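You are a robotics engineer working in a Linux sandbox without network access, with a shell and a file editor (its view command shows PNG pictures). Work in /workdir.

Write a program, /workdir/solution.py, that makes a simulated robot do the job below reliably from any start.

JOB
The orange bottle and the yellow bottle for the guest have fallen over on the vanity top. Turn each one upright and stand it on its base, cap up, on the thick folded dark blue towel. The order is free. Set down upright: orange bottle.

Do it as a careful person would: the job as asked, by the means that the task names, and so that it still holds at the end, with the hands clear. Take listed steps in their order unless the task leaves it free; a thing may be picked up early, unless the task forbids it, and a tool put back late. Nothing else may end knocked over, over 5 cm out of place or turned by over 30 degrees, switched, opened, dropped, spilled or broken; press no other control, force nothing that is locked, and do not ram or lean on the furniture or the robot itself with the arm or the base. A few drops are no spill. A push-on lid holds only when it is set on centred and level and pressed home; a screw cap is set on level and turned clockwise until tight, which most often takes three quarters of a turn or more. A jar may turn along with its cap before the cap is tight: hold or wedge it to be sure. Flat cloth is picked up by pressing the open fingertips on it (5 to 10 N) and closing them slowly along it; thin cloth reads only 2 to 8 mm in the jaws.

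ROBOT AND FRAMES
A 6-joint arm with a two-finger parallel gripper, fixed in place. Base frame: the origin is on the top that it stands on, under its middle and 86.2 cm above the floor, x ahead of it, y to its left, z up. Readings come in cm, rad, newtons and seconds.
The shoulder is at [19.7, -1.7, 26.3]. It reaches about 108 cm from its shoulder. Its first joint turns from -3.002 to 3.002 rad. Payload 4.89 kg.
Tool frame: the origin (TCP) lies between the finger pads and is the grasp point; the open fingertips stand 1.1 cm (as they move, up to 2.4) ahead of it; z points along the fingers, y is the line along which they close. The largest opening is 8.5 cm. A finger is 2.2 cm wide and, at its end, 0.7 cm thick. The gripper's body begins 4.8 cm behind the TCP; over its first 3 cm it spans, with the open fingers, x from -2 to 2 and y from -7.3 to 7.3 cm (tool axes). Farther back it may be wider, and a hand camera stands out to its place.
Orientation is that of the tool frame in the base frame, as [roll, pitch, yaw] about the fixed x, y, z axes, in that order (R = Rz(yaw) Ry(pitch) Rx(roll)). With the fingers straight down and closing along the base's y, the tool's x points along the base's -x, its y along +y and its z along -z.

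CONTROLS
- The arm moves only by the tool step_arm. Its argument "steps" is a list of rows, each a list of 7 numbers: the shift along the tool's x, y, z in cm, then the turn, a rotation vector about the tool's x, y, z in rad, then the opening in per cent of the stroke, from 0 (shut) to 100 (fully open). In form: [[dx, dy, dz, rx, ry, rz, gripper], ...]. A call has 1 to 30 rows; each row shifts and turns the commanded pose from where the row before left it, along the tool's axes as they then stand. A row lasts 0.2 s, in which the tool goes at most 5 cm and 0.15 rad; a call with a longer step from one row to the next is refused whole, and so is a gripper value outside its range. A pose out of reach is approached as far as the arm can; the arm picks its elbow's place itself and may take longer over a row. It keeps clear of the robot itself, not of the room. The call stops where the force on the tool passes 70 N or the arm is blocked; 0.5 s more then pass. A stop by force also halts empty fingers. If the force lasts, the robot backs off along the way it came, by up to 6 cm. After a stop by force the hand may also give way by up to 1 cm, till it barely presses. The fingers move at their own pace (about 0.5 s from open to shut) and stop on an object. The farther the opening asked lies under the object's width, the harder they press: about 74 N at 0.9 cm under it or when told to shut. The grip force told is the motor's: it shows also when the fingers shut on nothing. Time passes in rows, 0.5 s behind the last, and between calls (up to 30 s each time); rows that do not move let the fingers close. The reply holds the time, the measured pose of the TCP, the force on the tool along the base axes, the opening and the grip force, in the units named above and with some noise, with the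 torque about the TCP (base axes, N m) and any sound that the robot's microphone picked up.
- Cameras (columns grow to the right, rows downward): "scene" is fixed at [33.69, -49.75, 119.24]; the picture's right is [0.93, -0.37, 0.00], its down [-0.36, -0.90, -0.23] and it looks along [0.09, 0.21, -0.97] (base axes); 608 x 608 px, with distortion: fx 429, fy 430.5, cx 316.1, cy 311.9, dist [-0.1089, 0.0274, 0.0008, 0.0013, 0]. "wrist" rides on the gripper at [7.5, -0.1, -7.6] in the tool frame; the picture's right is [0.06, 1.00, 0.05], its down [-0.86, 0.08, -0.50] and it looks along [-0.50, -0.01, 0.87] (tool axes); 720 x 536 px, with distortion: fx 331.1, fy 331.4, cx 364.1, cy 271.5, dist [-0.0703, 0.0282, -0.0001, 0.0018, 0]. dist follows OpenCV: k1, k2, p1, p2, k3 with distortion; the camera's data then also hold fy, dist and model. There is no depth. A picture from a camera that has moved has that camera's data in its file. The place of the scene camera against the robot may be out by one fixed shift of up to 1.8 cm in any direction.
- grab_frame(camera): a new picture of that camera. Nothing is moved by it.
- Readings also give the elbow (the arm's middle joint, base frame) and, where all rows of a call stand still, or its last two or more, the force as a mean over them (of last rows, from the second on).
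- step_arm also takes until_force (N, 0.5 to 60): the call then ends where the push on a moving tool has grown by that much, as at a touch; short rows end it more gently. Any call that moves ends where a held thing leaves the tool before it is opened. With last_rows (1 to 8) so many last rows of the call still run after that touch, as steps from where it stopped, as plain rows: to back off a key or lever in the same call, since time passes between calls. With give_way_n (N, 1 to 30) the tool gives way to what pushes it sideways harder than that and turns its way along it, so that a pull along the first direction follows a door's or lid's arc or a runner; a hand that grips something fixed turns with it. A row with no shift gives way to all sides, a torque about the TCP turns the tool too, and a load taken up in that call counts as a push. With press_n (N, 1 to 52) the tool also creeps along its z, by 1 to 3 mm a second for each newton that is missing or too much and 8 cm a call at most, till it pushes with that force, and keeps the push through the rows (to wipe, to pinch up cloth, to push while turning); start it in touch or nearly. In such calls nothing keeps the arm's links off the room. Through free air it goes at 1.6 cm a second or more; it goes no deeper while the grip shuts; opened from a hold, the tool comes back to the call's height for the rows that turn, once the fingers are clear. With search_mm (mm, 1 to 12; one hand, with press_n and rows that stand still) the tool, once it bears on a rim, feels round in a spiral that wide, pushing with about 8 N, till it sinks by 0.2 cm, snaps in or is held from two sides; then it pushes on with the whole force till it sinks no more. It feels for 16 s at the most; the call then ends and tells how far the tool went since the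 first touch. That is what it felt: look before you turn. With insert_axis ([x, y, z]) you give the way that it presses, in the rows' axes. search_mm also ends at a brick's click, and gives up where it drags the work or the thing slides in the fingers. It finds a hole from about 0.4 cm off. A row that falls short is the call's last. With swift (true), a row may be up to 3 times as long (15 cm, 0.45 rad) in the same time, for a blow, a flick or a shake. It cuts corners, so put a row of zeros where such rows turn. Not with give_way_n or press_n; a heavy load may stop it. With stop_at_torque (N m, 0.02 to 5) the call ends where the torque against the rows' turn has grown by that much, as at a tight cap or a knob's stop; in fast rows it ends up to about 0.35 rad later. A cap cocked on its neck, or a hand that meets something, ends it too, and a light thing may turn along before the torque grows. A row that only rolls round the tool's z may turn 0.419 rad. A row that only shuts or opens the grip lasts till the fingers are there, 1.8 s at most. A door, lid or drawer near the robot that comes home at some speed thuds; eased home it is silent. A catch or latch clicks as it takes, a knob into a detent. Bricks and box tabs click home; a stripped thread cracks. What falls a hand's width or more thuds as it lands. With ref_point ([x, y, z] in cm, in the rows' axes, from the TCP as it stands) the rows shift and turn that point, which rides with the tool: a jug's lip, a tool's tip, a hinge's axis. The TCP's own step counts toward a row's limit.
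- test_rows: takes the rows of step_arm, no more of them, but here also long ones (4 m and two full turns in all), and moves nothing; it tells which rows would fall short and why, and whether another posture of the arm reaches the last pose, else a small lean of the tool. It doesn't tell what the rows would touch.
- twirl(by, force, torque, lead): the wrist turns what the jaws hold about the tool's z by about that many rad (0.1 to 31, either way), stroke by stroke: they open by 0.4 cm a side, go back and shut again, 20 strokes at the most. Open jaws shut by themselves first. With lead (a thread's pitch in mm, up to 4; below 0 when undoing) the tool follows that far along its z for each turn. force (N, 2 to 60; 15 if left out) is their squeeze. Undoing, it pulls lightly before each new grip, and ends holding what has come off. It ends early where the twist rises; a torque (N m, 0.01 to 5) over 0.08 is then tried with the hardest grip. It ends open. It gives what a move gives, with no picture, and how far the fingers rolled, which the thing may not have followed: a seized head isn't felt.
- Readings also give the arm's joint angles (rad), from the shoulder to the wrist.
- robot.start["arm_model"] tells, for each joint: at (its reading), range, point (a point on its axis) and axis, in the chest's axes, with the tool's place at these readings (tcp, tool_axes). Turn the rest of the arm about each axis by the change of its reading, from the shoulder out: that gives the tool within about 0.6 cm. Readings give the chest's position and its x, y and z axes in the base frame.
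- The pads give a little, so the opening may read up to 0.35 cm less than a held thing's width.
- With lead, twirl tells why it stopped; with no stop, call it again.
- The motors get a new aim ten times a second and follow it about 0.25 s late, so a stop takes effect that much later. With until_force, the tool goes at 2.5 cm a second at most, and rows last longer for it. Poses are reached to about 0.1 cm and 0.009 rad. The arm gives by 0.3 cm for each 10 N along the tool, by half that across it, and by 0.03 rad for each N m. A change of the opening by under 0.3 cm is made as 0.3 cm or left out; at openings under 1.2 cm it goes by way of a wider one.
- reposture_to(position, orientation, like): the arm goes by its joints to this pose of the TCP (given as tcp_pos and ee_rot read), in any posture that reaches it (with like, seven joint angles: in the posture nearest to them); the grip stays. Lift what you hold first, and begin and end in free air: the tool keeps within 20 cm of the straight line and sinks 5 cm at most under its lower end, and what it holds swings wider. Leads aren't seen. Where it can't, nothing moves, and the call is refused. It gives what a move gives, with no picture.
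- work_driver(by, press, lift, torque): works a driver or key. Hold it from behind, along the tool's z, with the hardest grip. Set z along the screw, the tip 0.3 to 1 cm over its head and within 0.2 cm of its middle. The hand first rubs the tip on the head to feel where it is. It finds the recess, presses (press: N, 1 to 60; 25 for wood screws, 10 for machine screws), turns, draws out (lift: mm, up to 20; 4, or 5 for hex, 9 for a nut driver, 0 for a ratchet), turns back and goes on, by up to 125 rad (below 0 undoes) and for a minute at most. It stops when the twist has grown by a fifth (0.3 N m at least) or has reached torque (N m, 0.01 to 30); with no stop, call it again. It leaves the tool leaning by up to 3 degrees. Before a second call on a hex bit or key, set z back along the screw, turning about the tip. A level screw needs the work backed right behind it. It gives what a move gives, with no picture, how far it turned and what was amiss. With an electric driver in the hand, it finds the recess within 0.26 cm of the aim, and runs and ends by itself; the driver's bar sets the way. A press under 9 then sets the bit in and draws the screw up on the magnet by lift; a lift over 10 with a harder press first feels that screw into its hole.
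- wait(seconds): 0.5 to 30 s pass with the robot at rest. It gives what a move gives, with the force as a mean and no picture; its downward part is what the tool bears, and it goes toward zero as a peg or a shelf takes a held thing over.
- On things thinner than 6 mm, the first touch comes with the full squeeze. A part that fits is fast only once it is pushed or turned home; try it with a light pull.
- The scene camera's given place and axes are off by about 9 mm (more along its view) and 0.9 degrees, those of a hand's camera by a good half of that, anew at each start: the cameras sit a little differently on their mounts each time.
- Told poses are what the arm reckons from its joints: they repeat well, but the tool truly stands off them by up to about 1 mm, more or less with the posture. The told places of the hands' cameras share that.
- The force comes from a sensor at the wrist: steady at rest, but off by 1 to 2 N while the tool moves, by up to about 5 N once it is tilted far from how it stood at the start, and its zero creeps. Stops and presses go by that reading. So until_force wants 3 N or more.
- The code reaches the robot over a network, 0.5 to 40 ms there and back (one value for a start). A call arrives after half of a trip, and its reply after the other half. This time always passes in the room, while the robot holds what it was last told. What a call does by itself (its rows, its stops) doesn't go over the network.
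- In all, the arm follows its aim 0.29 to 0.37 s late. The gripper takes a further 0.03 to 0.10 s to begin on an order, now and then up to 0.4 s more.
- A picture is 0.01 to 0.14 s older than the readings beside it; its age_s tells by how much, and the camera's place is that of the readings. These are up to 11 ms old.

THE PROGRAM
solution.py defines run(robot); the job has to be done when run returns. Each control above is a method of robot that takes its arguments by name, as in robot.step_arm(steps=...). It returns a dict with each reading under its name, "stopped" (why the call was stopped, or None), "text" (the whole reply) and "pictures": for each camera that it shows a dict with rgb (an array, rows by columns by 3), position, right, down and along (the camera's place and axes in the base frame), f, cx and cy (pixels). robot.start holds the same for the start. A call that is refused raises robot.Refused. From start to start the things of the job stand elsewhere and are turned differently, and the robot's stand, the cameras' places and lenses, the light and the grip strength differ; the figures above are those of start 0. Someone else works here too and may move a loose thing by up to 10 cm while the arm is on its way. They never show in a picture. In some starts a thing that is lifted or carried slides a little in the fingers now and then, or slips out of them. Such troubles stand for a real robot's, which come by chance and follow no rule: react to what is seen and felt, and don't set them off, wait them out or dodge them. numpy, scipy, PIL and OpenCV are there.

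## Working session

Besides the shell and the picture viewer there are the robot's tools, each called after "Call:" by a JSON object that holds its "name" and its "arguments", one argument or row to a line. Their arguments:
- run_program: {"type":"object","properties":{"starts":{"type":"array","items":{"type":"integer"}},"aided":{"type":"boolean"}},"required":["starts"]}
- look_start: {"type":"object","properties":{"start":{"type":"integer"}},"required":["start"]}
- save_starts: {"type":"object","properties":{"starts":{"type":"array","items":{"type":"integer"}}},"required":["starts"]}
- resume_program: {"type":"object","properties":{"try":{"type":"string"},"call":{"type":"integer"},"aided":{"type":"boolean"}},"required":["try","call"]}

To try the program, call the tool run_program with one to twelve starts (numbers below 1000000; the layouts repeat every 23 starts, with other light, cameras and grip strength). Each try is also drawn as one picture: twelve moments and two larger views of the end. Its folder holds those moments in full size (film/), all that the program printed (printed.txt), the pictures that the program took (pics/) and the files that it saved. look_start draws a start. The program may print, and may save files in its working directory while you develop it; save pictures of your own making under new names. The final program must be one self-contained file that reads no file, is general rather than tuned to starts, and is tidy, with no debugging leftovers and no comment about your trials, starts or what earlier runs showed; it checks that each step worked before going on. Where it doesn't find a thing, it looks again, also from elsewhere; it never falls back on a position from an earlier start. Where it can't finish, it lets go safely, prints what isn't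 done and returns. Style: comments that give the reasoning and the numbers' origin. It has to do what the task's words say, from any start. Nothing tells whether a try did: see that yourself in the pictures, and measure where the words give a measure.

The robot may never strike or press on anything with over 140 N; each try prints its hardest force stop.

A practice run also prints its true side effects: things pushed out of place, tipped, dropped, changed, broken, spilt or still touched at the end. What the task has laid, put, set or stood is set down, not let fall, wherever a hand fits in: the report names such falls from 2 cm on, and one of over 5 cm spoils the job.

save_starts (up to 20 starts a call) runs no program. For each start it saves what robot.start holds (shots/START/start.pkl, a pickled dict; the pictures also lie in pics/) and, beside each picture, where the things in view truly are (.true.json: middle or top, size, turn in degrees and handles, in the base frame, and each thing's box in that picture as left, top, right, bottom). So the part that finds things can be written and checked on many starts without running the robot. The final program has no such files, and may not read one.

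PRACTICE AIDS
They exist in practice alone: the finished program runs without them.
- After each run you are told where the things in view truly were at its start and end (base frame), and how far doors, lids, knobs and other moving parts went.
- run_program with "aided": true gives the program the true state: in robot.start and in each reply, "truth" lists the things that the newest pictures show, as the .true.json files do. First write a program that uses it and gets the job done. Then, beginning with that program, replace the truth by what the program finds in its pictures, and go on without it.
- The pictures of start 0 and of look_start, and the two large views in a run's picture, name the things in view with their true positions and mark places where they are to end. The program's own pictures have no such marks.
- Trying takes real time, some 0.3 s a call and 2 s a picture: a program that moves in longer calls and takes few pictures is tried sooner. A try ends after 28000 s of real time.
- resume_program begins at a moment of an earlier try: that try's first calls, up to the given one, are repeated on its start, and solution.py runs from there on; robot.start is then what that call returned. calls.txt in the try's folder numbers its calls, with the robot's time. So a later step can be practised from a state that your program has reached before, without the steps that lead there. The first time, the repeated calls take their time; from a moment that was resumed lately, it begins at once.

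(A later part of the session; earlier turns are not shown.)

```bash
cd /workdir && cat src/d_room.py src/e_plan.py
```

```text
# -------------------------------------------------------------------- room

def find_vanity(scene):
    """The vanity's frame (origin on the front edge, y toward the mirror) and the side to which its top runs on.

    The front edge is a long straight step in brightness that has the robot just
    behind it, white top on that side, and plain darker floor on the other.
    """
    grey = np.log(np.maximum(scene.balanced().min(2), 0.1))
    slopes = [cv2.Sobel(cv2.blur(grey, (3, 3)), cv2.CV_32F, 1 - k, k, scale=1 / 8) for k in (0, 1)]
    white = ((grey > -0.45) & scene.clear).view(np.uint8)
    plain = ((cv2.dilate(np.hypot(*slopes), np.ones((15, 15))) < 0.06) & (grey < -0.2) & scene.clear).view(np.uint8)
    offsets = np.arange(-35, 0, 0.25)
    lines = grid_of(np.arange(20, 115, 1.5), offsets, [0])[:, :, 0]  # nearer than 20, the robot hides the edge
    strip = grid_of(np.arange(30, 105, 3), np.arange(2, 35, 3), [0]).reshape(-1, 3)
    best = -1, None, None
    for angle, side in itertools.product(np.arange(0, 360, 0.5) * DEG, (1, -1)):
        frame = Pose(level(HUB), turn(UP * angle))
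        uv, _ = scene.project(frame.apply(lines * [side, 1, 1]))
        along = side * unit(uv[-1] - uv[0])
        gx, gy = (scene.sample(slope, uv) for slope in slopes)
        rise, askew = gx * along[:, 1] - gy * along[:, 0], np.abs(gx * along[:, 0] + gy * along[:, 1])
        hits = ndimage.minimum_filter1d(np.clip(rise - 6 * askew, 0, 0.02), 2, axis=0).sum(0)
        frame = frame.shifted(frame.R[:, 1] * offsets[hits.argmax()])
        behind, before = (scene.project(frame.apply(strip * [side, way, 1]))[0] for way in (1, -1))
        floor = (scene.sample(plain, before).sum() + 5) / (scene.sample(scene.clear.view(np.uint8), before).sum() + 10)
        score = hits.max() * scene.sample(white, behind).mean() * (0.3 + floor)
        if score > best[0]:
            best = score, frame, side
    return best[1:]


class Towel:
    """The folded towel: pose (origin in the middle of its top, x along it), half sizes and its blue's saturation."""

    THICKNESS = 5.5  # as measured by touch; a bottle sinks in by about half of that

    def __init__(self, pose, half, blue):
        self.pose, self.half, self.blue = pose, np.asarray(half), blue

    def inside(self, points):
        """How far these points are inside the towel's rim, seen from above."""
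        return (self.half - np.abs(self.pose.inverse().apply(points)[..., :2])).min(-1)


def find_towel(views, cells):
    """The towel among these 0.5 cm cells at half its height, or None: the only broad patch of deep blue.

    The brush is narrow, and the face cloth is paler and cut up by white stripes.
    """
    blue, weight = np.zeros(cells.shape[:2]), np.full(cells.shape[:2], 1e-30)
    for view in views:
        uv, depth = view.project(cells)
        steep = view.shows(uv, depth) * unit(view.pose.p - cells)[..., 2] ** 20  # views from right above count most
        blue += steep * view.sample(view.blueness(), uv)
        weight += steep
    blue = (blue / weight).astype(np.float32)
    broad = cv2.erode(cv2.blur(blue, (5, 5)), cv2.getStructuringElement(cv2.MORPH_ELLIPSE, (15, 15)), borderValue=0)
    core = np.unravel_index(broad.argmax(), broad.shape)
    if broad[core] < 0.4:
        return None
    patches, _ = ndimage.label(ndimage.binary_opening(blue > 0.8 * broad[core], np.ones((7, 7))))
    towel = cells[patches == patches[core]]
    middle, size, angle = cv2.minAreaRect(towel[:, :2].astype(np.float32))
    if size[0] < size[1]:
        size, angle = size[::-1], angle + 90
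    if not (17 < size[0] < 31 and 12 < size[1] < 22):  # it measures about 24 by 17
        return None
    top = Pose([*middle, towel[0, 2] + Towel.THICKNESS / 2], turn(UP * angle * DEG))
    return Towel(top, np.array(size) / 2, broad[core])


def hand_balls(camera, width):
    """Balls (x, y, z, radius) that fill the hand and its camera, in the tool frame; the fingers come first."""
    inner, tip = width / 2, finger_tip(width)
    balls = [(x, sign * (inner + 0.45), tip - back, 0.5)
             for x in (-0.6, 0.6) for sign in (1, -1) for back in (0.45, 2.2)]
    balls += [(0, sign * (inner + 1.3), tip - 4.8, 1.4) for sign in (1, -1)]
    balls += [(0, y * (4.3 + width / 8.5), -6.6, 2.1) for y in (-1, -0.5, 0, 0.5, 1)]
    balls += [(0, 0, z, 4.0) for z in (-10.3, -14.0)]
    balls += [(-4.4, y, z, 1.5) for y in (-0.8, 0.8) for z in (-9.6, -11.6)]  # the cable box
    body = camera.backed(2.2).p
    return np.array(balls + [(*body, 2.2), (5.2, 0, body[2] - 0.5, 1.8)])


FINGER_BALLS = 10


def placed(poses, balls):
    """Balls given in a frame, as they stand at each of these poses of that frame."""
    centres = poses.apply(balls[:, :3])
    return np.concatenate([centres, np.broadcast_to(balls[:, 3:], centres[..., :1].shape)], axis=-1)


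def arm_balls(q):
    """Balls that fill the arm at rows of joint angles: shoulder and upper arm, elbow and forearm, wrist."""
    side, elbow, cuff, wrist, R = skeleton(q)
    knuckle = cuff + WRIST_SIDE * side

    def chain(a, b, count, radius):
        centres = np.linspace(a, b, count, axis=1)
        return np.concatenate([centres, np.full_like(centres[..., :1], radius)], axis=2)

    upper = [chain(HUB + 0 * side, HUB + 14.5 * side, 3, 6.3), chain(HUB + 13.8 * side, elbow + 13.8 * side, 8, 5.3)]
    fore = [chain(elbow + 14.5 * side, elbow + 2 * side, 3, 6.3), chain(elbow, cuff, 9, 4.0)]
    hand = [chain(cuff - side, knuckle, 4, 4.4), chain(knuckle - 0.25 * (wrist - knuckle), wrist, 4, 4.4),
            chain(wrist - 2.5 * R[:, :, 2], wrist + 7 * R[:, :, 2], 3, 4.4)]
    return [np.concatenate(part, axis=1) for part in (upper, fore, hand)]


def ball_gaps(a, b):
    """For each row, the smallest gap between two sets of balls."""
    square = (a[..., :3] ** 2).sum(-1)[..., None] + (b[..., :3] ** 2).sum(-1)[..., None, :]
    square = square - 2 * a[..., :3] @ np.swapaxes(b[..., :3], -1, -2)
    return (np.sqrt(np.maximum(square, 0)) - a[..., 3, None] - b[..., None, :, 3]).min((-1, -2))


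def box_gaps(balls, low, high):
    """For each row, the smallest gap between a set of balls and a box."""
    beyond = np.maximum(np.subtract(low, balls[..., :3]), balls[..., :3] - high)
    return (np.linalg.norm(np.maximum(beyond, 0), axis=-1) + np.minimum(beyond.max(-1), 0) - balls[..., 3]).min(-1)


def tightness(gap, wanted):
    """0 with the wanted gap, 1 at a touch, and steeply more for an overlap."""
    return np.maximum(1 - gap / wanted, 0) ** 2 + 8 * np.maximum(-gap, 0)


class Room:
    """What is known of the vanity and the things on it."""

    MIRROR = 55.0  # the mirror cabinet begins no nearer than this behind the front edge
    # The robot's own stand, as boxes: the plate, the pole on it, and the arm's foot.
    STAND = [((-12.5, -21.3, 0), (15.3, 14, 10)), ((-11, -20, 0), (-5.4, -14.4, 150)), ((0, -6, 0), (12, 6, 22))]

    def __init__(self, scene, camera):
        self.vanity, self.side = find_vanity(scene)
        self.camera = camera
        self.table = 0.0
        self.towel = None
        self.bottles = {}
        self.field = None

    def at(self, points):
        """Places given as: along the top away from the robot, behind the front edge, above the base."""
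        return self.vanity.apply(np.asarray(points, float) * [self.side, 1, 1])

    def local(self, points):
        return self.vanity.inverse().apply(points) * [self.side, 1, 1]

    def map(self, points):
        """Take the surface points that are neither towel nor bottle for the tops of things to keep clear of."""
        points = points[points[:, 2] > self.table + 2]
        if self.towel:
            points = points[(self.towel.inside(points) < -2) | (points[:, 2] > self.towel.pose.p[2] + 2.5)]
        for bottle in self.bottles.values():
            balls = placed(bottle.pose, bottle.balls())
            points = points[(cdist(points, balls[:, :3]) - balls[:, 3]).min(1) > 2.5]
        self.corner, shape = np.array([-20, -10, 0]), (160, 80, 45)
        cells = np.round(self.local(points) - self.corner).astype(int)
        cells = cells[((cells >= 0) & (cells < shape)).all(1)]
        self.tops = np.full(shape[:2], -1)
        np.maximum.at(self.tops, tuple(cells[:, :2].T), cells[:, 2])
        self.field = ndimage.distance_transform_edt(np.arange(shape[2]) > self.tops[..., None])

    def thing_gaps(self, balls):
        if self.field is None:  # unseen so far: anything may stand there, up to the height of a spray bottle
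            return (balls[..., 2] - balls[..., 3]).min(-1) - 28
        cells = np.moveaxis(self.local(balls[..., :3]) - self.corner, -1, 0)
        return (ndimage.map_coordinates(self.field, cells, order=1, cval=20) - balls[..., 3]).min(-1)

    def crowding(self, q, width, bottle=None, hold=None):
        """How tight it is for the arm at rows of joint angles.

        The hand may touch the given bottle. With hold (the tool's pose in the bottle's frame) it carries it.
        """
        tools = poses_at(q)
        upper, fore, wrist = arm_balls(q)
        hand = placed(tools, hand_balls(self.camera, width))
        ends = hand
        if hold is not None:
            ends = np.concatenate([hand, placed(tools @ hold.inverse(), bottle.balls())], axis=1)
        moving = np.concatenate([ends, wrist, fore], axis=1)
        solid = np.concatenate([hand[:, FINGER_BALLS:], wrist], axis=1)
        local, radii = self.local(moving[..., :3]), moving[..., 3]
        gaps = [(self.thing_gaps(moving), 4.0),
                ((solid[..., 2] - solid[..., 3]).min(1) - self.table, 2.5),
                ((self.MIRROR - local[..., 1] - radii).min(1) + 2, 4.0),
                ((local[..., 0] - radii).min(1) + 22, 4.0),  # a side wall may stand right behind the robot
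                (np.min([box_gaps(moving, *box) for box in self.STAND], axis=0), 2.0),
                (ball_gaps(np.concatenate([ends, wrist], axis=1), upper), 3.0),
                (ball_gaps(ends, fore), 1.5)]
        for other in self.bottles.values():
            if bottle is None or other.shape is not bottle.shape:
                whole = np.concatenate([moving, upper], axis=1)
                gaps.append((ball_gaps(whole, placed(other.pose, other.balls())) - 0.5, 3.5))
        cost = sum(tightness(*gap) for gap in gaps)
        if self.towel:  # it is soft, so grazing it is only untidy
            parts = np.concatenate([hand, wrist], axis=1)
            parts = np.concatenate([self.towel.pose.inverse().apply(parts[..., :3]), parts[..., 3:]], axis=2)
            cost += 0.5 * tightness(box_gaps(parts, [*-self.towel.half, -20], [*self.towel.half, 0]) + 1, 2.0)
        return cost


# ---------------------------------------------------------------- planning

STAND_OFF = 8.0  # the hand comes and goes along its z by this much, which frees the fingers from a bottle
LIFT = 4.0  # a bottle goes straight up by this much before it is carried off
HOVER = 2.0  # and waits this far over the towel
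SEAT_DEPTH = 3.5  # how far its foot sinks into the towel when pressed


@dataclass
class Grip:
    cost: float
    take: Pose  # the tool's pose for gripping
    hold: Pose  # the tool's pose in the bottle's frame once the jaws have squared it
    width: float


def roomy(width):
    """The opening at which the fingers pass a bottle of this width freely."""
    return min(OPEN, width + 3.0)


def strain(q):
    """A cost for joints near the end of their range, which would leave no room for corrections."""
    spare = np.minimum(q - JOINT_LOW, JOINT_HIGH - q)
    return (np.maximum(1 - spare / 0.3, 0) ** 2).sum(1)


def pose_costs(room, stages, bottle=None):
    """For alternatives that each pass through these stages (poses, opening, hold): their cost, infinite if out of reach."""
    joints = [joints_for(poses) for poses, _, _ in stages]
    sound = np.all([np.abs(q - joints[0]).max(1) < 1.0 for q in joints], axis=0)
    costs = np.full(len(sound), np.inf)
    if sound.any():
        costs[sound] = np.max([room.crowding(q[sound], width, bottle, hold) + strain(q[sound])
                               for q, (_, width, hold) in zip(joints, stages)], axis=0)
    return costs


def watch_pose(room, eye, target, twist=0.0):
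    """A tool pose from which the hand camera sees the target, as near to this eye and twist as it can be."""
    out = unit(level(eye - HUB))
    easy = level(HUB) + 50 * out + 55 * UP
    poses, costs = [], []
    for pull, more in itertools.product(np.linspace(0, 1, 15), (0, 0.4, -0.4, 0.8, -0.8)):
        place = eye + pull * (easy - eye)
        R = turn(turn_between(-UP, unit(target - place))) @ axes_from(-UP, turn(UP * (twist + more)) @ np.cross(UP, out))
        poses.append(Pose(place, R @ turn([-8 * DEG, 0, 0])))  # aimed low, as the fingers hide the picture's foot
        costs.append(2 * pull + 0.5 * abs(more))
    tools = Pose.join(poses) @ room.camera.inverse()
    return tools[np.argmin(costs + pose_costs(room, [(tools, OPEN, None)]))]


def grips_for(room, bottle):
    """The best few ways to grip a bottle by its body, as it lies or stands."""
    lying = bottle.lean > 45 * DEG
    frame = bottle.pose
    if lying:  # a slight roll is left to the jaws, so that both fingertips stay off the table
        up = frame.R.T @ UP
        roll = (np.arctan2(up[1], up[0]) + 45 * DEG) % (90 * DEG) - 45 * DEG
        frame = frame @ Pose(np.zeros(3), turn(UP * np.clip(roll, -12 * DEG, 12 * DEG)))
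    # The hand comes from one of the four sides, tilted toward the cap, at a height on the
    # bottle, stopping a little short of its axis, with the camera toward the cap or the foot.
    face, tilt, height, short, camera = grid_of(range(4), np.arange(0, 56, 5) * DEG, (0.4, 0.5, 0.6, 0.68, 0.74),
                                                (0.3, 0.7, 1.1, 1.5), (1, -1)).reshape(-1, 5).T
    toward, cos, sin = heading(face * 90 * DEG), np.cos(tilt)[:, None], np.sin(tilt)[:, None]
    z, x = -cos * toward - sin * UP, camera[:, None] * (cos * UP - sin * toward)
    holds = Pose(np.outer(height * bottle.length, UP) + short[:, None] * toward, np.stack([x, np.cross(z, x), z], -1))
    broad = face % 2 == 1
    widths = 2 * bottle.length * np.where(broad, *bottle.shape.section(height).T[:2])
    palm = ball_gaps(placed(holds, hand_balls(room.camera, OPEN)[FINGER_BALLS:]), bottle.balls())
    costs = tightness(palm, 1.0) + 0.2 * short ** 2 + 2 * np.maximum(widths - 7.0, 0)
    # A lying bottle is taken near its centre of mass, a standing one above it and by its flat faces.
    costs += 6 * (height - 0.42) ** 2 + 3 * broad * (height - 0.4) if lying else 3 * (height - 0.66) ** 2 + broad
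    usable = np.nonzero((palm > 0.2) & (widths < OPEN - 0.4))[0]

    # Where the wrist cannot meet the bottle squarely, the hand comes askew and the jaws turn the bottle.
    k, skew = (a.ravel() for a in np.meshgrid(usable, np.array([0, 6, -6, 12, -12, 24, -24, 36, -36]) * DEG))
    square = frame @ holds[k]
    takes = Pose(square.p, turn(np.outer(skew, UP)) @ square.R)
    costs = costs[k] + (np.abs(skew) / (14 * DEG if lying else 22 * DEG)) ** 1.5
    tips = (takes.p + finger_tip(widths[k])[:, None] * takes.R[:, :, 2])[:, 2]
    tips -= 1.1 * np.abs(takes.R[:, 2, 0]) + (widths[k] / 2 + 0.7) * np.abs(takes.R[:, 2, 1])
    costs += tightness(tips - room.table, 0.7)
    sound = (costs < 6) & (takes.R[:, 2, 2] < (-0.5 if lying else 0.1))
    k, takes, costs = k[sound], takes[sound], costs[sound]
    if not len(k):
        return []
    costs += pose_costs(room, [(poses, OPEN, None) for poses in
                               (takes, takes.backed(STAND_OFF), takes.shifted(LIFT * UP))], bottle)
    grips = {}
    for i in np.argsort(costs)[:np.isfinite(costs).sum()]:
        kind = face[k[i]], tilt[k[i]], camera[k[i]], lying and height[k[i]] > 0.55
        if kind not in grips and len(grips) < 10:
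            grips[kind] = Grip(costs[i], takes[i], holds[k[i]], widths[k[i]])
    return list(grips.values())


def towel_spots(room):
    """Places for a bottle's foot on the towel, and a cost that grows toward its sloping rim."""
    flat = grid_of(np.arange(-7.5, 8, 1.5), np.arange(-4, 5, 2), [0]).reshape(-1, 3)
    spots = room.towel.pose.apply(flat)
    inside = room.towel.inside(spots)
    costs = 3 * tightness(inside - 3.0, 4.0) + 0.03 * flat[:, 1] ** 2 + tightness(room.local(spots)[:, 1] - 3, 3.0)
    return spots[inside > 3.5], costs[inside > 3.5]


def stands_for(room, bottle, hold, width, spots):
    """For each spot, the best pose of the held bottle upright on the towel's top, and its cost."""
    yaws = turn(np.outer(np.arange(0, 360, 12) * DEG, UP))
    stands = Pose.join([Pose(spots[:, None], yaws)])
    seated = (stands @ hold).shifted(-SEAT_DEPTH * UP)
    costs = pose_costs(room, [(seated, roomy(width), hold),
                              (seated.shifted((SEAT_DEPTH + HOVER) * UP), width, hold),
                              (seated.backed(STAND_OFF).shifted(2 * UP), roomy(width), None)], bottle)
    best = costs.reshape(len(spots), -1).argmin(1) + np.arange(len(spots)) * len(yaws)
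    return stands[best], costs[best]


def choices_for(room, bottle, grips, spots, spot_costs):
    """(cost, grip, standing pose) for each grip and spot that can be reached, the best first."""
    choices = []
    for grip in grips:
        stands, costs = stands_for(room, bottle, grip.hold, grip.width, spots)
        choices += [(grip.cost + costs[k] + spot_costs[k], grip, stands[k]) for k in np.nonzero(np.isfinite(costs))[0]]
    return sorted(choices, key=lambda choice: choice[0])


def plans_for(room, bottle, grips, later=None):
    """As choices_for over the whole towel, but leaving room for a bottle that comes later."""
    spots, spot_costs = towel_spots(room)
    choices = choices_for(room, bottle, grips, spots, spot_costs)
    later_grips = grips_for(room, later)[:5] if later else []
    if not later_grips:
        return choices
    later_choices = choices_for(room, later, later_grips, spots, spot_costs)
    if not later_choices:
        return choices
    later_costs = np.array([cost for cost, _, _ in later_choices])
    later_spots = np.array([stand.p for _, _, stand in later_choices])

    def pair_cost(choice):
        return choice[0] + (later_costs + tightness(np.linalg.norm(later_spots - choice[2].p, axis=1) - 7, 4.5)).min()

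    # The likeliest few are worked through with this bottle standing in the other's way.
    per_spot = {}
    for choice in sorted(choices, key=pair_cost):
        per_spot.setdefault(tuple(choice[2].p), choice)
    plans = []
    for cost, grip, stand in list(per_spot.values())[:8]:
        then = copy.copy(room)
        then.bottles = {**room.bottles, bottle.shape: bottle.at(stand.shifted(-SEAT_DEPTH * UP))}
        apart = np.linalg.norm(spots - stand.p, axis=1)
        rest = spot_costs + tightness(apart - 7, 4.5)
        free = np.argsort(rest)[:10]
        after = choices_for(then, later, later_grips, spots[free], rest[free])
        plans.append((cost + (after[0][0] if after else 20), grip, stand))
    return sorted(plans, key=lambda plan: plan[0]) + sorted(choices, key=pair_cost)


def line(start, goal, ease=np.linspace(0, 1, 21)[:, None]):
    return Pose(start.p + ease * (goal.p - start.p), start.R @ turn(ease * turn_vector(start.R.T @ goal.R)))


def route(room, start, goal, width, bottle=None, hold=None):
    """The best of several arched paths between two tool poses and how much tighter it gets than at its ends.

    The tool goes straight and turns either way round, or goes as the joints take it.
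    """
    t = np.linspace(0, 1, 81)[:, None]
    ease = 3 * t ** 2 - 2 * t ** 3
    ends = joints_for(Pose.join([start, goal]))
    if np.isnan(ends).any():
        return None, np.inf
    pointer = UP if hold is None else hold.R.T @ UP  # what is tipped no more than needed: the bottle, or the tool
    swing = turn_between(start.R @ pointer, goal.R @ pointer)
    twist = turn_vector(start.R.T @ turn(-swing) @ goal.R) @ pointer
    ways = [Pose(start.p + ease * (goal.p - start.p), turn(ease * swing) @ start.R @ turn(ease * angle * pointer))
            for angle in (twist, twist - np.copysign(2 * np.pi, twist))]
    ways.append(poses_at(ends[0] + ease * (ends[1] - ends[0])))
    best = np.inf, None, np.inf
    for way, arch, aside in itertools.product(ways, (0, 7, 14, 22, 32, 44), (0, 16, -16)):
        path = way.shifted(3 * t * (1 - t) * arch * UP + 3 * ease * (1 - ease) * aside * room.vanity.R[:, 1])
        q = joints_for(path)
        steps = np.abs(np.diff(q, axis=0)).max(1)
        cost = 0.006 * (arch + abs(aside)) + 0.05 * steps.sum()
        if not (steps.max() < 0.25 and cost < best[0]):
            continue
        crowding = room.crowding(q, width, bottle, hold)
        cost += crowding.max() + 2 * crowding.mean() + 0.3 * strain(q).max()
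        if hold is not None:  # should the bottle slip, it is to land on the top, not on the floor
            cost += 0.05 * np.maximum(10 - room.local(path.p)[:, 1], 0).mean()
        if cost < best[0]:
            best = cost, path, crowding.max() - crowding[[0, -1]].max()
    return best[1:]
```

```bash
cd /workdir && cat src/f_arm.py src/g_job.py; cat dev/hook.py; cat build.sh
```

```text
# --------------------------------------------------------------------- arm

class Trouble(Exception):
    """A step did not work out; the job goes on from a new look."""


def rows_along(poses, opening):
    """The rows of step_arm that lead from each of these poses to the next."""
    steps = poses[:-1].inverse() @ poses[1:]
    return np.column_stack([steps.p, turn_vector(steps.R), np.full(len(steps), opening)]).tolist()


def paced(path, pace):
    """Poses along a path, at most pace cm (and a like turn of tool and joints) apart, closer at both ends."""
    steps = path[:-1].inverse() @ path[1:]
    turns = turn_vector(steps.R)
    joints = np.nan_to_num(np.abs(np.diff(joints_for(path), axis=0)).max(1))
    sizes = np.max([np.linalg.norm(steps.p, axis=1), 34 * np.linalg.norm(turns, axis=1), 25 * joints], axis=0)
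    gone = np.concatenate([[0], np.cumsum(sizes + 1e-9)]) / pace
    rows = np.ones(int(np.ceil(gone[-1])))
    if pace > 1:
        rows = np.concatenate([[0.3, 0.65], rows[1:], [0.65, 0.3]])
    at = np.interp(np.concatenate([[0], np.cumsum(rows)]) / rows.sum() * gone[-1], gone, np.arange(len(gone)))
    k = np.minimum(at.astype(int), len(steps) - 1)
    part = (at - k)[:, None]
    return path[k] @ Pose(part * steps.p[k], turn(part * turns[k]))


class Arm:
    """The robot's controls, in poses and centimetres."""

    def __init__(self, robot):
        self.robot = robot
        self.reading = robot.start
        self.opening = 100.0  # per cent, as last asked
        self.seat = Pose(np.zeros(3), np.eye(3))
        self.told_camera = self.pose.inverse() @ self.look().told

    @property
    def pose(self):
        return Pose(self.reading["tcp_pos"], Rotation.from_euler("xyz", self.reading["ee_rot"]).as_matrix())

    @property
    def width(self):
        return self.reading["gripper_width"]

    def look(self):
        view = View(self.robot.grab_frame(camera="wrist")["pictures"]["wrist"], self.pose, self.width)
        view.pose = view.told @ self.seat
        return view

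    def overview(self):
        return View(self.robot.grab_frame(camera="scene")["pictures"]["scene"])

    def rest(self, seconds=0.5):
        """Stand still; gives the mean upward force on the tool."""
        self.reading = self.robot.wait(seconds=seconds)
        return self.reading["mean force"][2]

    def grip(self, width):
        self.opening = float(np.clip(100 * width / OPEN, 0, 100))
        self.reading = self.robot.step_arm(steps=[[0, 0, 0, 0, 0, 0, self.opening]] * 3)

    def can_follow(self, poses):
        """Whether the robot itself expects to reach these poses, one after the other."""
        poses = poses[np.unique(np.linspace(0, len(poses) - 1, 28).round().astype(int))]
        try:
            reply = self.robot.test_rows(steps=rows_along(Pose.join([self.pose, poses]), self.opening))
        except self.robot.Refused:
            return False
        return "row" not in str(reply.get("would fall short"))

    def follow(self, path, pace, **guard):
        """Go along a path at pace cm a row; gives why the robot stopped, if it did."""
        rows = rows_along(paced(path, pace), self.opening)
        for k in range(0, len(rows), 30):
            self.reading = self.robot.step_arm(steps=rows[k:k + 30], **guard)
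            if self.reading["stopped"]:
                return self.reading["stopped"]
        return None

    def go(self, path, pace, **guard):
        """As follow, where the hand has to arrive."""
        stopped = self.follow(path, pace, **guard)
        distance, angle = self.pose.off(path[-1])
        if stopped or distance > 1.0 or angle > 4 * DEG:
            raise Trouble(f"the hand ended {distance:.1f} cm short of its goal ({stopped or 'not stopped'})")


# --------------------------------------------------------------------- job

SHAPES = (ORANGE, YELLOW)  # the lying one first, while no tall bottle stands where it is turned
PRESS = 20.0  # packs the soft towel into a level seat; a bottle that is only set on it may topple
STRAIGHT = 5 * DEG  # a bottle that leans more than this is seated again
UPRIGHT = 9 * DEG  # and one that leans more than this does not count as standing


class Job:
    def __init__(self, robot):
        self.arm = Arm(robot)
        self.room = Room(self.arm.overview(), self.arm.told_camera)
        self.sights = {}  # for each shape, the views in which it was last found
        self.held = None  # the shape in the jaws
        self.calibrated = False

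    # Moving and looking

    def travel(self, goal, bottle=None, hold=None):
        path, tighter = route(self.room, self.arm.pose, goal, self.arm.width, bottle, hold)
        if tighter > 6:
            raise Trouble("there is no clear way for the hand")
        self.arm.go(path, 4.5 if hold is None else 3.0)
        self.arm.rest()

    def watch(self, eye, target, twist=0.0):
        self.travel(watch_pose(self.room, eye, target, twist))
        return self.arm.look()

    def survey(self, offset=0.0):
        """Look over the whole top within reach, and map it."""
        room, arm = self.room, self.arm
        # The camera zigzags, so that no straight edge runs along all of its steps, and the hand twists.
        zigzag = (0, -7, 7, 0, -7, 7, 0, -7, 7, -1)
        twists = (0.8, 0.5, 0.1, -0.3, -0.6, -0.6, -0.3, 0.1, 0.3, 0.0)
        stops = [([26 + 58 * part, 12 + 12 * part + aside + offset, 52], [14 + 84 * part, 24 + 8 * part, 10 * part], twist)
                 for part, aside, twist in zip(np.linspace(0, 1, len(zigzag)), zigzag, twists)]
        views = [self.watch(room.at(eye), room.at(target), twist) for eye, target, twist in reversed(stops)]
        if not self.calibrated:
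            arm.seat, self.calibrated = calibrate(views), True
            room.camera = arm.told_camera @ arm.seat
            for view in views:
                view.pose = view.told @ arm.seat
        points = surface_points(views)
        low = points[np.abs(points[:, 2]) < 2.5, 2]
        if len(low):
            room.table = np.percentile(low, 25)  # the rest are on the face cloth and the cords
        self.study(views, (-8, 122), (-6, room.MIRROR))
        room.map(points)

    def look_round(self, place):
        """Look at what is near a place, from three sides."""
        target = level(place) + UP * max(place[2], 8)
        first = np.arctan2(*(self.arm.pose.p - place)[1::-1])
        views = [self.watch(target + 15 * heading(first + k * 120 * DEG) + 36 * UP, target) for k in range(3)]
        x, y, _ = self.room.local(place)
        self.study(views, (x - 24, x + 24), (max(y - 24, -6), min(y + 24, self.room.MIRROR)))

    def study(self, views, along, across):
        """Find towel and bottles in this part of the top; what was there and is not found is forgotten."""
        room = self.room

        def cells(step, heights):
            return room.at(grid_of(np.arange(*along, step), np.arange(*across, step), room.table + np.array(heights)))

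        def covered(place, margin):
            x, y, _ = room.local(place)
            return along[0] + margin < x < along[1] - margin and across[0] < y < across[1] - margin

        if room.towel is None or covered(room.towel.pose.p, 14):
            room.towel = find_towel(views, cells(0.5, [Towel.THICKNESS / 2])[:, :, 0])
        for shape in SHAPES:
            if shape not in room.bottles or covered(room.bottles[shape].middle, 0):
                room.bottles.pop(shape, None)
                bottle = find_bottle(shape, views, cells(1.5, np.arange(1, 32, 1.5)))
                if bottle:
                    room.bottles[shape], self.sights[shape] = bottle, nearest_views(views, bottle.middle, 4)

    def stands(self, shape):
        """Whether this bottle was last seen upright on the towel."""
        bottle, towel = self.room.bottles.get(shape), self.room.towel
        return bool(bottle and towel and bottle.lean < UPRIGHT and towel.inside(bottle.pose.p) > 2.5
                    and bottle.pose.p[2] < towel.pose.p[2] + 1)

    # Taking a bottle

    def later(self, shape):
        """The other bottle, if it has yet to come onto the towel."""
        return next((b for other, b in self.room.bottles.items() if other is not shape and not self.stands(other)), None)

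    def choose(self, bottle):
        """The best grip and standing pose for which the robot confirms the whole way."""
        room = self.room
        for cost, grip, stand in plans_for(room, bottle, grips_for(room, bottle), self.later(bottle.shape))[:40]:
            there, tighter = route(room, self.arm.pose, grip.take.backed(STAND_OFF), OPEN)
            lifted, over = grip.take.shifted(LIFT * UP), (stand @ grip.hold).shifted(HOVER * UP)
            carry, tighter_held = route(room, lifted, over, grip.width, bottle, grip.hold)
            if max(tighter, tighter_held) < 3:
                seated = over.shifted(-(HOVER + SEAT_DEPTH + 0.5) * UP)
                if self.arm.can_follow(Pose.join([there[10::10], grip.take, carry[::5], seated, seated.backed(STAND_OFF)])):
                    return grip, stand
        raise Trouble(f"no way was found to take the {bottle.shape.colour} bottle to the towel")

    def confirm(self, bottle):
        """The bottle as a new, close picture shows it; it has to be about where it was."""
        view = self.arm.look()
        seen = bottle.fitted([view], [0.6, 0.6, 0.3, 0.04, 0.04, 0.1, 0.01], reaches=(1.5, 1.0) + FINE)
        if seen.gap_to(bottle) > 1.5 or seen.match([view]) < 0.5:
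            raise Trouble(f"the {bottle.shape.colour} bottle is not where it was")
        self.room.bottles[bottle.shape] = seen
        return seen

    def take(self, bottle, grip):
        """Grip the bottle and lift it; gives the bottle's pose in the tool frame."""
        arm = self.arm
        self.travel(grip.take.backed(STAND_OFF))
        seen = self.confirm(bottle)
        change = seen.pose @ bottle.pose.inverse()
        place = change.apply(grip.take.p)
        place[2] = max(place[2], grip.take.p[2] - 0.2)
        take = Pose(place, turn(UP * turn_vector(change.R)) @ grip.take.R)
        arm.go(Pose.join([line(arm.pose, take.backed(STAND_OFF - 1)), line(take.backed(STAND_OFF - 1), take)]),
               0.5, until_force=7)
        self.grip_and_lift(bottle.shape, grip.width, LIFT)

    def grip_and_lift(self, shape, width, lift):
        arm = self.arm
        arm.grip(0)
        if not width - 1.0 < arm.width < width + 1.5:
            raise Trouble(f"the jaws shut to {arm.width:.1f} cm on a bottle of {width:.1f} cm")
        self.held = shape
        arm.go(line(arm.pose, arm.pose.shifted(lift * UP)), 1.2)
        arm.rest()

    def check_hold(self, bottle, hold):
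        """The tool's pose in the held bottle's frame, as the hand camera shows it now."""
        if self.arm.width < 2.5:
            raise Trouble(f"the {bottle.shape.colour} bottle has slipped out of the fingers")
        view, tool = self.arm.look(), self.arm.pose
        expected = bottle.at(tool @ hold.inverse())
        axes = axes_from(expected.axis, tool.R[:, 1])  # x: across the jaws, which allow no play that way
        seen = expected.fitted([view], [0.2, 1, 1, 0.2, 0.05, 0.2, 0.005], axes, reaches=(1.5, 1.0) + FINE)
        return seen.pose.inverse() @ tool

    # Standing it on the towel

    def carry(self, bottle, hold, stand):
        """Bring the held bottle over its place, upright; gives the hold as it is then."""
        for _ in range(4):
            self.travel((stand @ hold).shifted(HOVER * UP), bottle, hold)
            hold = self.check_hold(bottle, hold)
            now = bottle.at(self.arm.pose @ hold.inverse())
            if now.gap_to(bottle.at(stand.shifted(HOVER * UP))) < 0.5:
                break
        return hold

    def seat(self, bottle, hold):
        """Press the bottle into the towel, then ease off until the towel bears little more than its weight."""
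        arm, room = self.arm, self.room
        free = arm.rest()

        def foot():
            return (arm.pose @ hold.inverse()).p[2]

        def shift(by, pace, **guard):
            return arm.follow(line(arm.pose, arm.pose.shifted(by * UP)), pace, **guard)

        if shift(room.towel.pose.p[2] - 1.0 - foot(), 0.5, until_force=8):
            raise Trouble("the bottle met something above the towel")
        shift(room.table + 0.6 - foot(), 0.17, until_force=PRESS)
        push = arm.rest(1.0) - free
        if push < 5:
            raise Trouble("the bottle found nothing to stand on")
        for _ in range(5):
            if push < 7:  # a bottle weighs up to 5 N
                break
            shift(np.clip((push - 4) / 30, 0.15, 0.6), 0.2)
            push = arm.rest() - free

    def let_go(self, bottle, hold):
        """Open the jaws in two stages; gives the bottle as it then stands."""
        arm = self.arm
        held, width = bottle.at(arm.pose @ hold.inverse()), arm.width
        arm.grip(width + 0.7)
        arm.grip(roomy(width))
        self.held = None
        arm.rest(1.5)
        return held.fitted([arm.look()], [1, 1, 0.3, 0.15, 0.15, 0.1, 0.005], reaches=(1.5, 1.0) + FINE)

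    def withdraw(self):
        arm = self.arm
        arm.go(line(arm.pose, arm.pose.backed(STAND_OFF).shifted(1.5 * UP)), 1.2)
        arm.grip(OPEN)

    def stand_up(self, shape):
        bottle = self.room.bottles[shape]
        grip, stand = self.choose(bottle)
        self.take(bottle, grip)
        bottle = self.room.bottles[shape]
        hold = self.check_hold(bottle, grip.hold)
        hold = self.carry(bottle, hold, stand)
        self.seat(bottle, hold)
        self.room.bottles[shape] = self.let_go(bottle, hold)
        self.withdraw()

    def do(self):
        self.survey()
        for shape in SHAPES:
            self.stand_up(shape)
        self.look_round(self.room.towel.pose.p)


def run(robot):
    Job(robot).do()


# ======================= DEV HOOK =======================
import pickle, time, traceback, functools
_LOG=open('log.txt','w'); _T={}; _N=[0]; _S={'t':0,'calls':0}
np.set_printoptions(precision=2,suppress=True,linewidth=200)
def log(*a):
    _LOG.write('%6.1f '%_S['t']+' '.join('%.2f'%x if isinstance(x,(float,np.floating)) else str(x) for x in a)+'\n');_LOG.flush()
def _true(shape):
    name='shower gel bottle' if shape.colour=='orange' else 'junior shampoo bottle'
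    if name not in _T or name+' flip lid' not in _T: return None
    b=_T[name];l=_T[name+' flip lid'];c=np.array(b['centre']);z=unit(np.array(l['centre'])-c)
    if b['_n']!=l['_n']: return None
    return Bottle(shape,Pose(c-z*b['size'][2]/2,axes_from(z,np.array(l['axis']))),b['size'][2])
def _bd(b):
    if b is None: return 'None'
    s='%s mid%s ax%s lean %.1f L %.1f'%(b.shape.colour,b.middle,b.axis,b.lean/DEG,b.length);t=_true(b.shape)
    if t: s+=' | err%s ax%s truelean %.1f L %.1f'%(b.middle-t.middle,(b.axis-t.axis)/DEG,t.lean/DEG,t.length)
    else:
        t=_T.get('shower gel bottle' if b.shape.colour=='orange' else 'junior shampoo bottle')
        if t: s+=' | err%s truetilt %s'%(b.middle-t['centre'],t.get('tilt'))
    return s
def _hd(hold,b): return 'tilt%.1f h%.3f s%.2f cam%+.0f'%(np.degrees(np.arcsin(-hold.R[2,2])),hold.p[2]/b.length,-hold.p[:2]@unit(hold.R[:2,2]),np.sign(hold.R[2,0]))
class _Robot:
    def __init__(s,r): s.r=r;s.start=r.start;s.Refused=r.Refused;s.last=r.start
    def __getattr__(s,name):
        def f(**kw):
            r=getattr(s.r,name)(**kw);_S['calls']+=1
            if 't' in r: _S['t']=r['t']
            if 'tcp_pos' in r: s.last=r
            for t in r.get('truth') or []: _T[t['name']]=dict(t,_n=_S['calls'])
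            if name=='grab_frame':
                pickle.dump(dict(r,reading={k:v for k,v in s.last.items() if k not in('pictures','truth')}),open('snap%03d.pkl'%_N[0],'wb'));log('    snap',_N[0],kw['camera']);_N[0]+=1
            elif name=='test_rows': log('    test',r.get('would fall short'),'|',r['text'][:60])
            else: log('    #%d'%_S['calls'],name,len(kw.get('steps',[])),{k:v for k,v in kw.items() if k!='steps'} or '',r['tcp_pos'],'F',r.get('mean force',r['ft_force']),'w',r['gripper_width'],r['finger_force'],'q',np.array(r['joint angles'])[[0,1,3,4,5,6]],' '.join('%s%s'%(t['name'][0],t.get('tilt')) for t in r.get('truth') or [] if t['name'] in('shower gel bottle','junior shampoo bottle')),r['stopped'] or '',*[(k,r[k]) for k in r if 'sound' in k or 'hear' in k])
            return r
        return f
def _wrap(cls,name,after):
    f=getattr(cls,name)
    def g(self,*a,**k):
        t0=time.process_time()
        try: r=f(self,*a,**k)
        except Exception as e:
            log('!!',name,repr(e));raise
        log(name,'(%.1fs)'%(time.process_time()-t0),*after(self,r,*a));return r
    setattr(cls,name,g)
def _state(j):
    r=j.room;tw=r.towel
    pickle.dump(dict(seat=(j.arm.seat.p,j.arm.seat.R),vanity=(r.vanity.p,r.vanity.R),side=r.side,camera=(r.camera.p,r.camera.R),table=r.table,towel=tw and (tw.pose.p,tw.pose.R,tw.half,tw.blue),bottles=[(b.pose.p,b.pose.R,b.length) if b else None for b in map(r.bottles.get,SHAPES)],P=_S.get('P')),open('room%03d.pkl'%_N[0],'wb'))
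    return ['table',r.table,'towel',tw and (tw.pose.p,2*tw.half),_T.get('folded hand towel',{}).get('centre'),*['\n         '+_bd(r.bottles.get(s)) for s in SHAPES]]
_wrap(Room,'map',lambda s,r,P:_S.update(P=P) or [])
_wrap(Job,'survey',lambda j,r,*a:_state(j));_wrap(Job,'look_round',lambda j,r,*a:_state(j))
_wrap(Job,'choose',lambda j,r,b,*a:['cost',r[0].cost,_hd(r[0].hold,b),'w',r[0].width,'uv',j.room.towel.pose.inverse().apply(r[1].p)[:2],'yaw',np.degrees(np.arctan2(*(j.room.towel.pose.R.T@r[1].R[:,0])[1::-1]))])
_wrap(Job,'confirm',lambda j,r,*a:[_bd(r)])
_wrap(Job,'check_hold',lambda j,r,b,h:[_hd(h,b),'->',_hd(r,b),_bd(b.at(j.arm.pose@r.inverse()))])
_wrap(Job,'let_go',lambda j,r,*a:[_bd(r)])
_run=run
def run(robot):
    try: _run(_Robot(robot))
    except Exception: log(traceback.format_exc());print(traceback.format_exc()[-300:])
#!/bin/bash
cd /workdir; if [ "$1" = final ]; then cat src/*.py > solution.py; else cat src/*.py dev/hook.py $2 > solution.py; fi; python -m py_compile solution.py
```

```bash
cd /workdir && cat dev/x0.py dev/x8.py dev/x9.py dev/x10.py; cat runs/025_start8/log.txt | head -20; ls runs/025_start8 runs/025_start8/film; cat runs/024_start8/printed.txt
```

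```text
# ---- experiment: force curves of the towel
def xinit(robot):
    global R_,arm
    R_=_Robot(robot); arm=Arm(R_); return arm
def truth(shape,cam='wrist'):
    R_.grab_frame(camera=cam); return _true(shape)
def towelpose():
    t=_T['folded hand towel'];c=np.array(t['corners']);x=level(c[1]-c[0]+c[2]-c[3]);y=level(c[3]-c[0]+c[2]-c[1])
    if np.linalg.norm(x)<np.linalg.norm(y): x,y=y,x
    return Pose([*c.mean(0)[:2],t['top_z']],axes_from(UP,x)),np.linalg.norm(x)/2,np.linalg.norm(y)/2
def wrench(foot):
    r=arm.reading;F=np.array(r['mean force']);return F,np.array(r['ft_torque'])*100+np.cross(arm.pose.p-foot,F)
def mkjob(robot,path):
    global R_,arm
    R_=_Robot(robot);j=Job.__new__(Job);j.arm=arm=Arm(R_);d=pickle.load(open(path,'rb'));r=j.room=Room.__new__(Room)
    r.vanity=Pose(*d['vanity']);r.side=d['side'];r.camera=Pose(*d['camera']);r.table=d['table'];t=d['towel'];r.towel=Towel(Pose(t[0],t[1]),t[2],t[3])
    r.bottles={s:Bottle(s,Pose(b[0],b[1]),b[2]) for s,b in zip(SHAPES,d['bottles'])};r.map(d['P']);arm.seat=Pose(*d['seat']);return j
NM={ORANGE:'shower gel bottle',YELLOW:'junior shampoo bottle'}
def tr(S):
    b=_true(S)
    for cam in('wrist','scene','scene','wrist'):
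        if b is None or _T[NM[S]]['_n']!=_S['calls']: b=truth(S,cam)
    return b
def mkhold(b,face,tilt,h,cam,short=.4):
    tw=heading(np.array(face*90*DEG));c,s=np.cos(tilt*DEG),np.sin(tilt*DEG)
    return Pose(h*b.length*UP+short*tw,axes_from(-c*tw-s*UP,cam*(c*UP-s*tw)))
def jmove(goal,up=0,pace=3):
    q0=joints_for(arm.pose);q1=joints_for(goal);t=np.linspace(0,1,40)[:,None]
    arm.go(poses_at(q0+t*(q1-q0)).shifted(4*t*(1-t)*up*UP),pace);arm.rest()
def mv(g,pace=1,**k): return arm.follow(line(arm.pose,g),pace,**k)
def unload(f0,W):
    for _ in range(6):
        f1=arm.rest()-f0
        if abs(f1-W)<.5: break
        mv(arm.pose.shifted(np.clip((f1-W)/13,-.4,.5)*UP),.15)
    return f1
def thold(S,hold):
    b=tr(S)
    if b is None: return hold
    h=b.pose.inverse()@arm.pose
    return h if h.off(hold)[1]<1.5 else Pose(np.zeros(3),turn(UP*np.pi))@h
def run(robot):
  try:
    j=mkjob(robot,'/workdir/runs/010_start8/room012.pkl');room=j.room;T=room.towel.pose
    O,Y=room.bottles[ORANGE],room.bottles[YELLOW]
    go=[g for g in grips_for(room,O)]
    face=1 if O.pose.R[2,1]>0 else 3
    ho=mkhold(O,face,40,.4,-1,.3);Ro=T.R@turn(UP*112*DEG);n=unit(level(Ro@ho.R[:,2]));C=T.apply(np.array([3,-1.5,0]));So=Pose(C-2.7*n,Ro);log('n',n@T.R)
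    best=[]
    for f,tilt,cam,flip in itertools.product((0,2),(20,30,40),(1,-1),(0,np.pi)):
        h=mkhold(Y,f,tilt,.58,cam,.7);S=Pose(C+2.7*n,Ro@turn(UP*flip))
        c=pose_costs(room,[(Pose.join([Y.pose@h]),OPEN,None)],Y)[0]+pose_costs(room,[(Pose.join([(S@h).shifted(-3*UP)]),OPEN,h)],Y)[0]
        best.append((c,f,tilt,cam,h,S))
    c,f,tilt,cam,hy,Sy=min(best,key=lambda b:b[0]);log('yellow',c,f,tilt,cam)
    take=Y.pose@hy;j.travel(take.backed(8));arm.go(line(arm.pose,take),.7,until_force=7);f0=arm.rest();arm.grip(0);w0=arm.width
    for k in range(4):
        mv(arm.pose.shifted(UP),.5);log('LIFT',arm.rest()-f0,arm.width,_hd(tr(YELLOW).pose.inverse()@arm.pose,Y) if tr(YELLOW) else '')
    W=f0-arm.rest();j.travel((Sy@hy).shifted(8*UP),Y,hy);hy=thold(YELLOW,hy);log('HOLD',_hd(hy,Y),W)
    S=Pose(Sy.p,turn(np.cross(UP,-n)*3*DEG)@Sy.R)
    mv((S@hy).shifted(.5*UP),2);f0=arm.rest();mv((S@hy).shifted(-2.4*UP),.3);unload(f0,W)
    for w in (.4,1,3):
        arm.grip(w0+w);arm.rest(1);b=tr(YELLOW);log('YREL',b and (b.axis@Ro/DEG))
    mv(arm.pose.backed(9),1);arm.grip(OPEN);mv(arm.pose.shifted(10*UP),3);Y=room.bottles[YELLOW]=tr(YELLOW);log(_bd(Y))
    take=Pose(O.pose.p,axes_from(level(O.axis),level(O.pose.R[:,0])))@ho;take=Pose([*take.p[:2],2.25],take.R)
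    R_.grab_frame(camera='scene');j.travel(take.backed(8));arm.go(line(arm.pose,take),.7,until_force=7);arm.grip(0);mv(arm.pose.shifted(24*UP),3);arm.rest()
    b=tr(ORANGE);log('OHOLD',b and [a.tolist() for a in vars(b.pose.inverse()@arm.pose).values()])
    jmove((So@ho).shifted(20*UP-6*n));mv((So@ho).shifted(3*UP-4*n),2);arm.rest()
    b=tr(ORANGE);log('OHOLD',b and [a.tolist() for a in vars(b.pose.inverse()@arm.pose).values()]);log(_bd(tr(YELLOW)))
  except Exception: log(traceback.format_exc())
def run(robot):
  try:
    j=mkjob(robot,'/workdir/runs/010_start8/room012.pkl');room=j.room;T=room.towel.pose;arm.opening=0;w0=arm.width
    O=room.bottles[ORANGE];ho=Pose([0.003,-0.461,7.673],[[-0.018174667773067855, -0.9995376139149121, 0.02437703469707772], [-0.662297932593428, 0.03030037719379436, 0.7486276348254752], [-0.7490201131704073, -0.002538801133942291, -0.6625423945341101]])
    Ro=axes_from(UP,(arm.pose@ho.inverse()).R[:,0]);n=Ro[:,1];fy=np.array([48.3,1.9,12.2])-10.15*np.array([.09,-.06,.99])
    def st():
        out=[]
        for S in SHAPES:
            b=_true(S);t=_T[NM[S]]
            out.append(S.colour[0]+(' %.0f,%.1f'%tuple((b.axis@Ro)[:2]/DEG) if b and t['_n']==_S['calls'] else ' tilt%s c%s%s'%(t['tilt'],((np.array(t['centre'])-fy)@Ro).round(1)[:2],'' if t['_n']==_S['calls'] else '?')))
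        return ' '.join(out)
    def at(a,z,extra=0): return Pose([*(fy-n*(4.4+2*12*a*DEG+extra)+Ro[:,0]*(np.array([.09,-.06,0])@Ro[:,0])*8)[:2],T.p[2]+z],turn(np.cross(UP,n)*a*DEG)@Ro)@ho
    for e in (3,2,1.5,1,.5,0):
        mv(at(3,.8,e),.5);log('NEAR',e,st())
    f0=arm.rest(1)
    for a in (7,5,3.5,2):
        mv(at(a,.3),.3);mv(at(a,-3.8),.3);log('PRESS',arm.rest()-f0,st());mv(at(a,-2.5),.3);f=unload(f0,5.3);arm.rest(1);R_.grab_frame(camera='scene');log('A',a,f,st())
        arm.grip(w0+.4);log('  rel',st());arm.grip(OPEN);arm.rest(1);log('  open',st())
        p0=arm.pose
        for s in (1,-1):
            for d in (1.15,):
                mv(p0.shifted(s*d*Ro[:,0]),.15);mv(p0,.15);arm.rest(2);log('  brush',s*d,st())
        if max(_T[NM[S]]['tilt'] for S in SHAPES)>20: break
        arm.grip(0)
  except Exception: log(traceback.format_exc())
   0.0     snap 0 wrist
   0.0 map (0.1s)
 128.9     #2 step_arm 8  [54.27, 8.0, 13.05] F [-0.2, 1.4, -4.6] w 6.53 44.30 q [0.1  0.61 1.64 1.57 2.   2.67] s9 j89 
 128.9 NEAR 3 o 1,9.3 y tilt89 c[-65.6  69.4]
 130.1     #3 step_arm 3  [53.55, 7.11, 13.12] F [-0.2, 1.6, -5.0] w 6.53 44.60 q [0.08 0.6  1.67 1.58 2.01 2.65] s9 j89 
 130.1 NEAR 2 o 0,9.7 y tilt89 c[-65.6  69.4]
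 130.9     #4 step_arm 1  [53.21, 6.88, 13.11] F [0.1, 1.4, -5.1] w 6.53 44.50 q [0.08 0.59 1.68 1.59 2.02 2.65] s9 j89 
 130.9 NEAR 1.50 o 0,8.9 y tilt89 c[-65.6  69.4]
 131.9     #5 step_arm 2  [52.83, 6.64, 13.18] F [0.2, 1.3, -5.0] w 6.53 44.00 q [0.08 0.58 1.69 1.59 2.02 2.65] s9 j89 
 131.9 NEAR 1 o 0,8.9 y tilt89 c[-65.6  69.4]
 132.9     #6 step_arm 2  [52.4, 6.15, 13.09] F [-0.3, 1.7, -4.8] w 6.53 44.50 q [0.07 0.57 1.71 1.61 2.02 2.64] s9 j89 
 132.9 NEAR 0.50 o 0,8.9 y tilt89 c[-65.6  69.4]
 133.8     #7 step_arm 1  [52.15, 5.92, 13.07] F [-0.1, 1.5, -5.1] w 6.53 44.70 q [0.07 0.56 1.73 1.62 2.03 2.63] s9 j89 
 133.8 NEAR 0 o 0,9.7 y tilt89 c[-65.6  69.4]
 135.3     #8 wait 0 {'seconds': 1} [52.14, 5.92, 13.08] F [-0.07, 1.74, -4.95] w 6.53 44.30 q [0.07 0.56 1.73 1.62 2.03 2.63] s9 j89 
 137.5     #9 step_arm 8  [52.87, 6.59, 12.61] F [0.0, 0.8, -5.0] w 6.53 44.60 q [0.07 0.55 1.74 1.69 1.99 2.6 ] s13 j89 
 140.9     #10 step_arm 14  [53.14, 6.73, 9.25] F [-0.2, 1.3, 20.4] w 6.53 44.40 q [0.07 0.61 1.75 1.76 1.99 2.6 ] s13 j89 
 141.9     #11 wait 0 {'seconds': 0.5} [53.14, 6.73, 9.25] F [0.0, 1.29, 20.36] w 6.53 44.70 q [0.07 0.61 1.75 1.76 1.99 2.6 ] s13 j89 
 141.9 PRESS 25.31 o 0,13.0 y tilt89 c[-65.6  69.4]
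 143.2     #12 step_arm 3  [52.92, 6.67, 9.5] F [1.1, 1.7, 11.2] w 6.53 44.70 q [0.07 0.61 1.76 1.75 1.99 2.61] s13 j89 
runs/025_start8:
calls.txt
film
film.png
log.txt
pics
printed.txt
snap000.pkl
snap001.pkl
solution.py

runs/025_start8/film:
00_33s.png
01_45s.png
02_55s.png
03_69s.png
04_81s.png
05_96s.png
06_102s.png
07_114s.png
08_129s.png
09_146s.png
10_159s.png
11_169s.png
```

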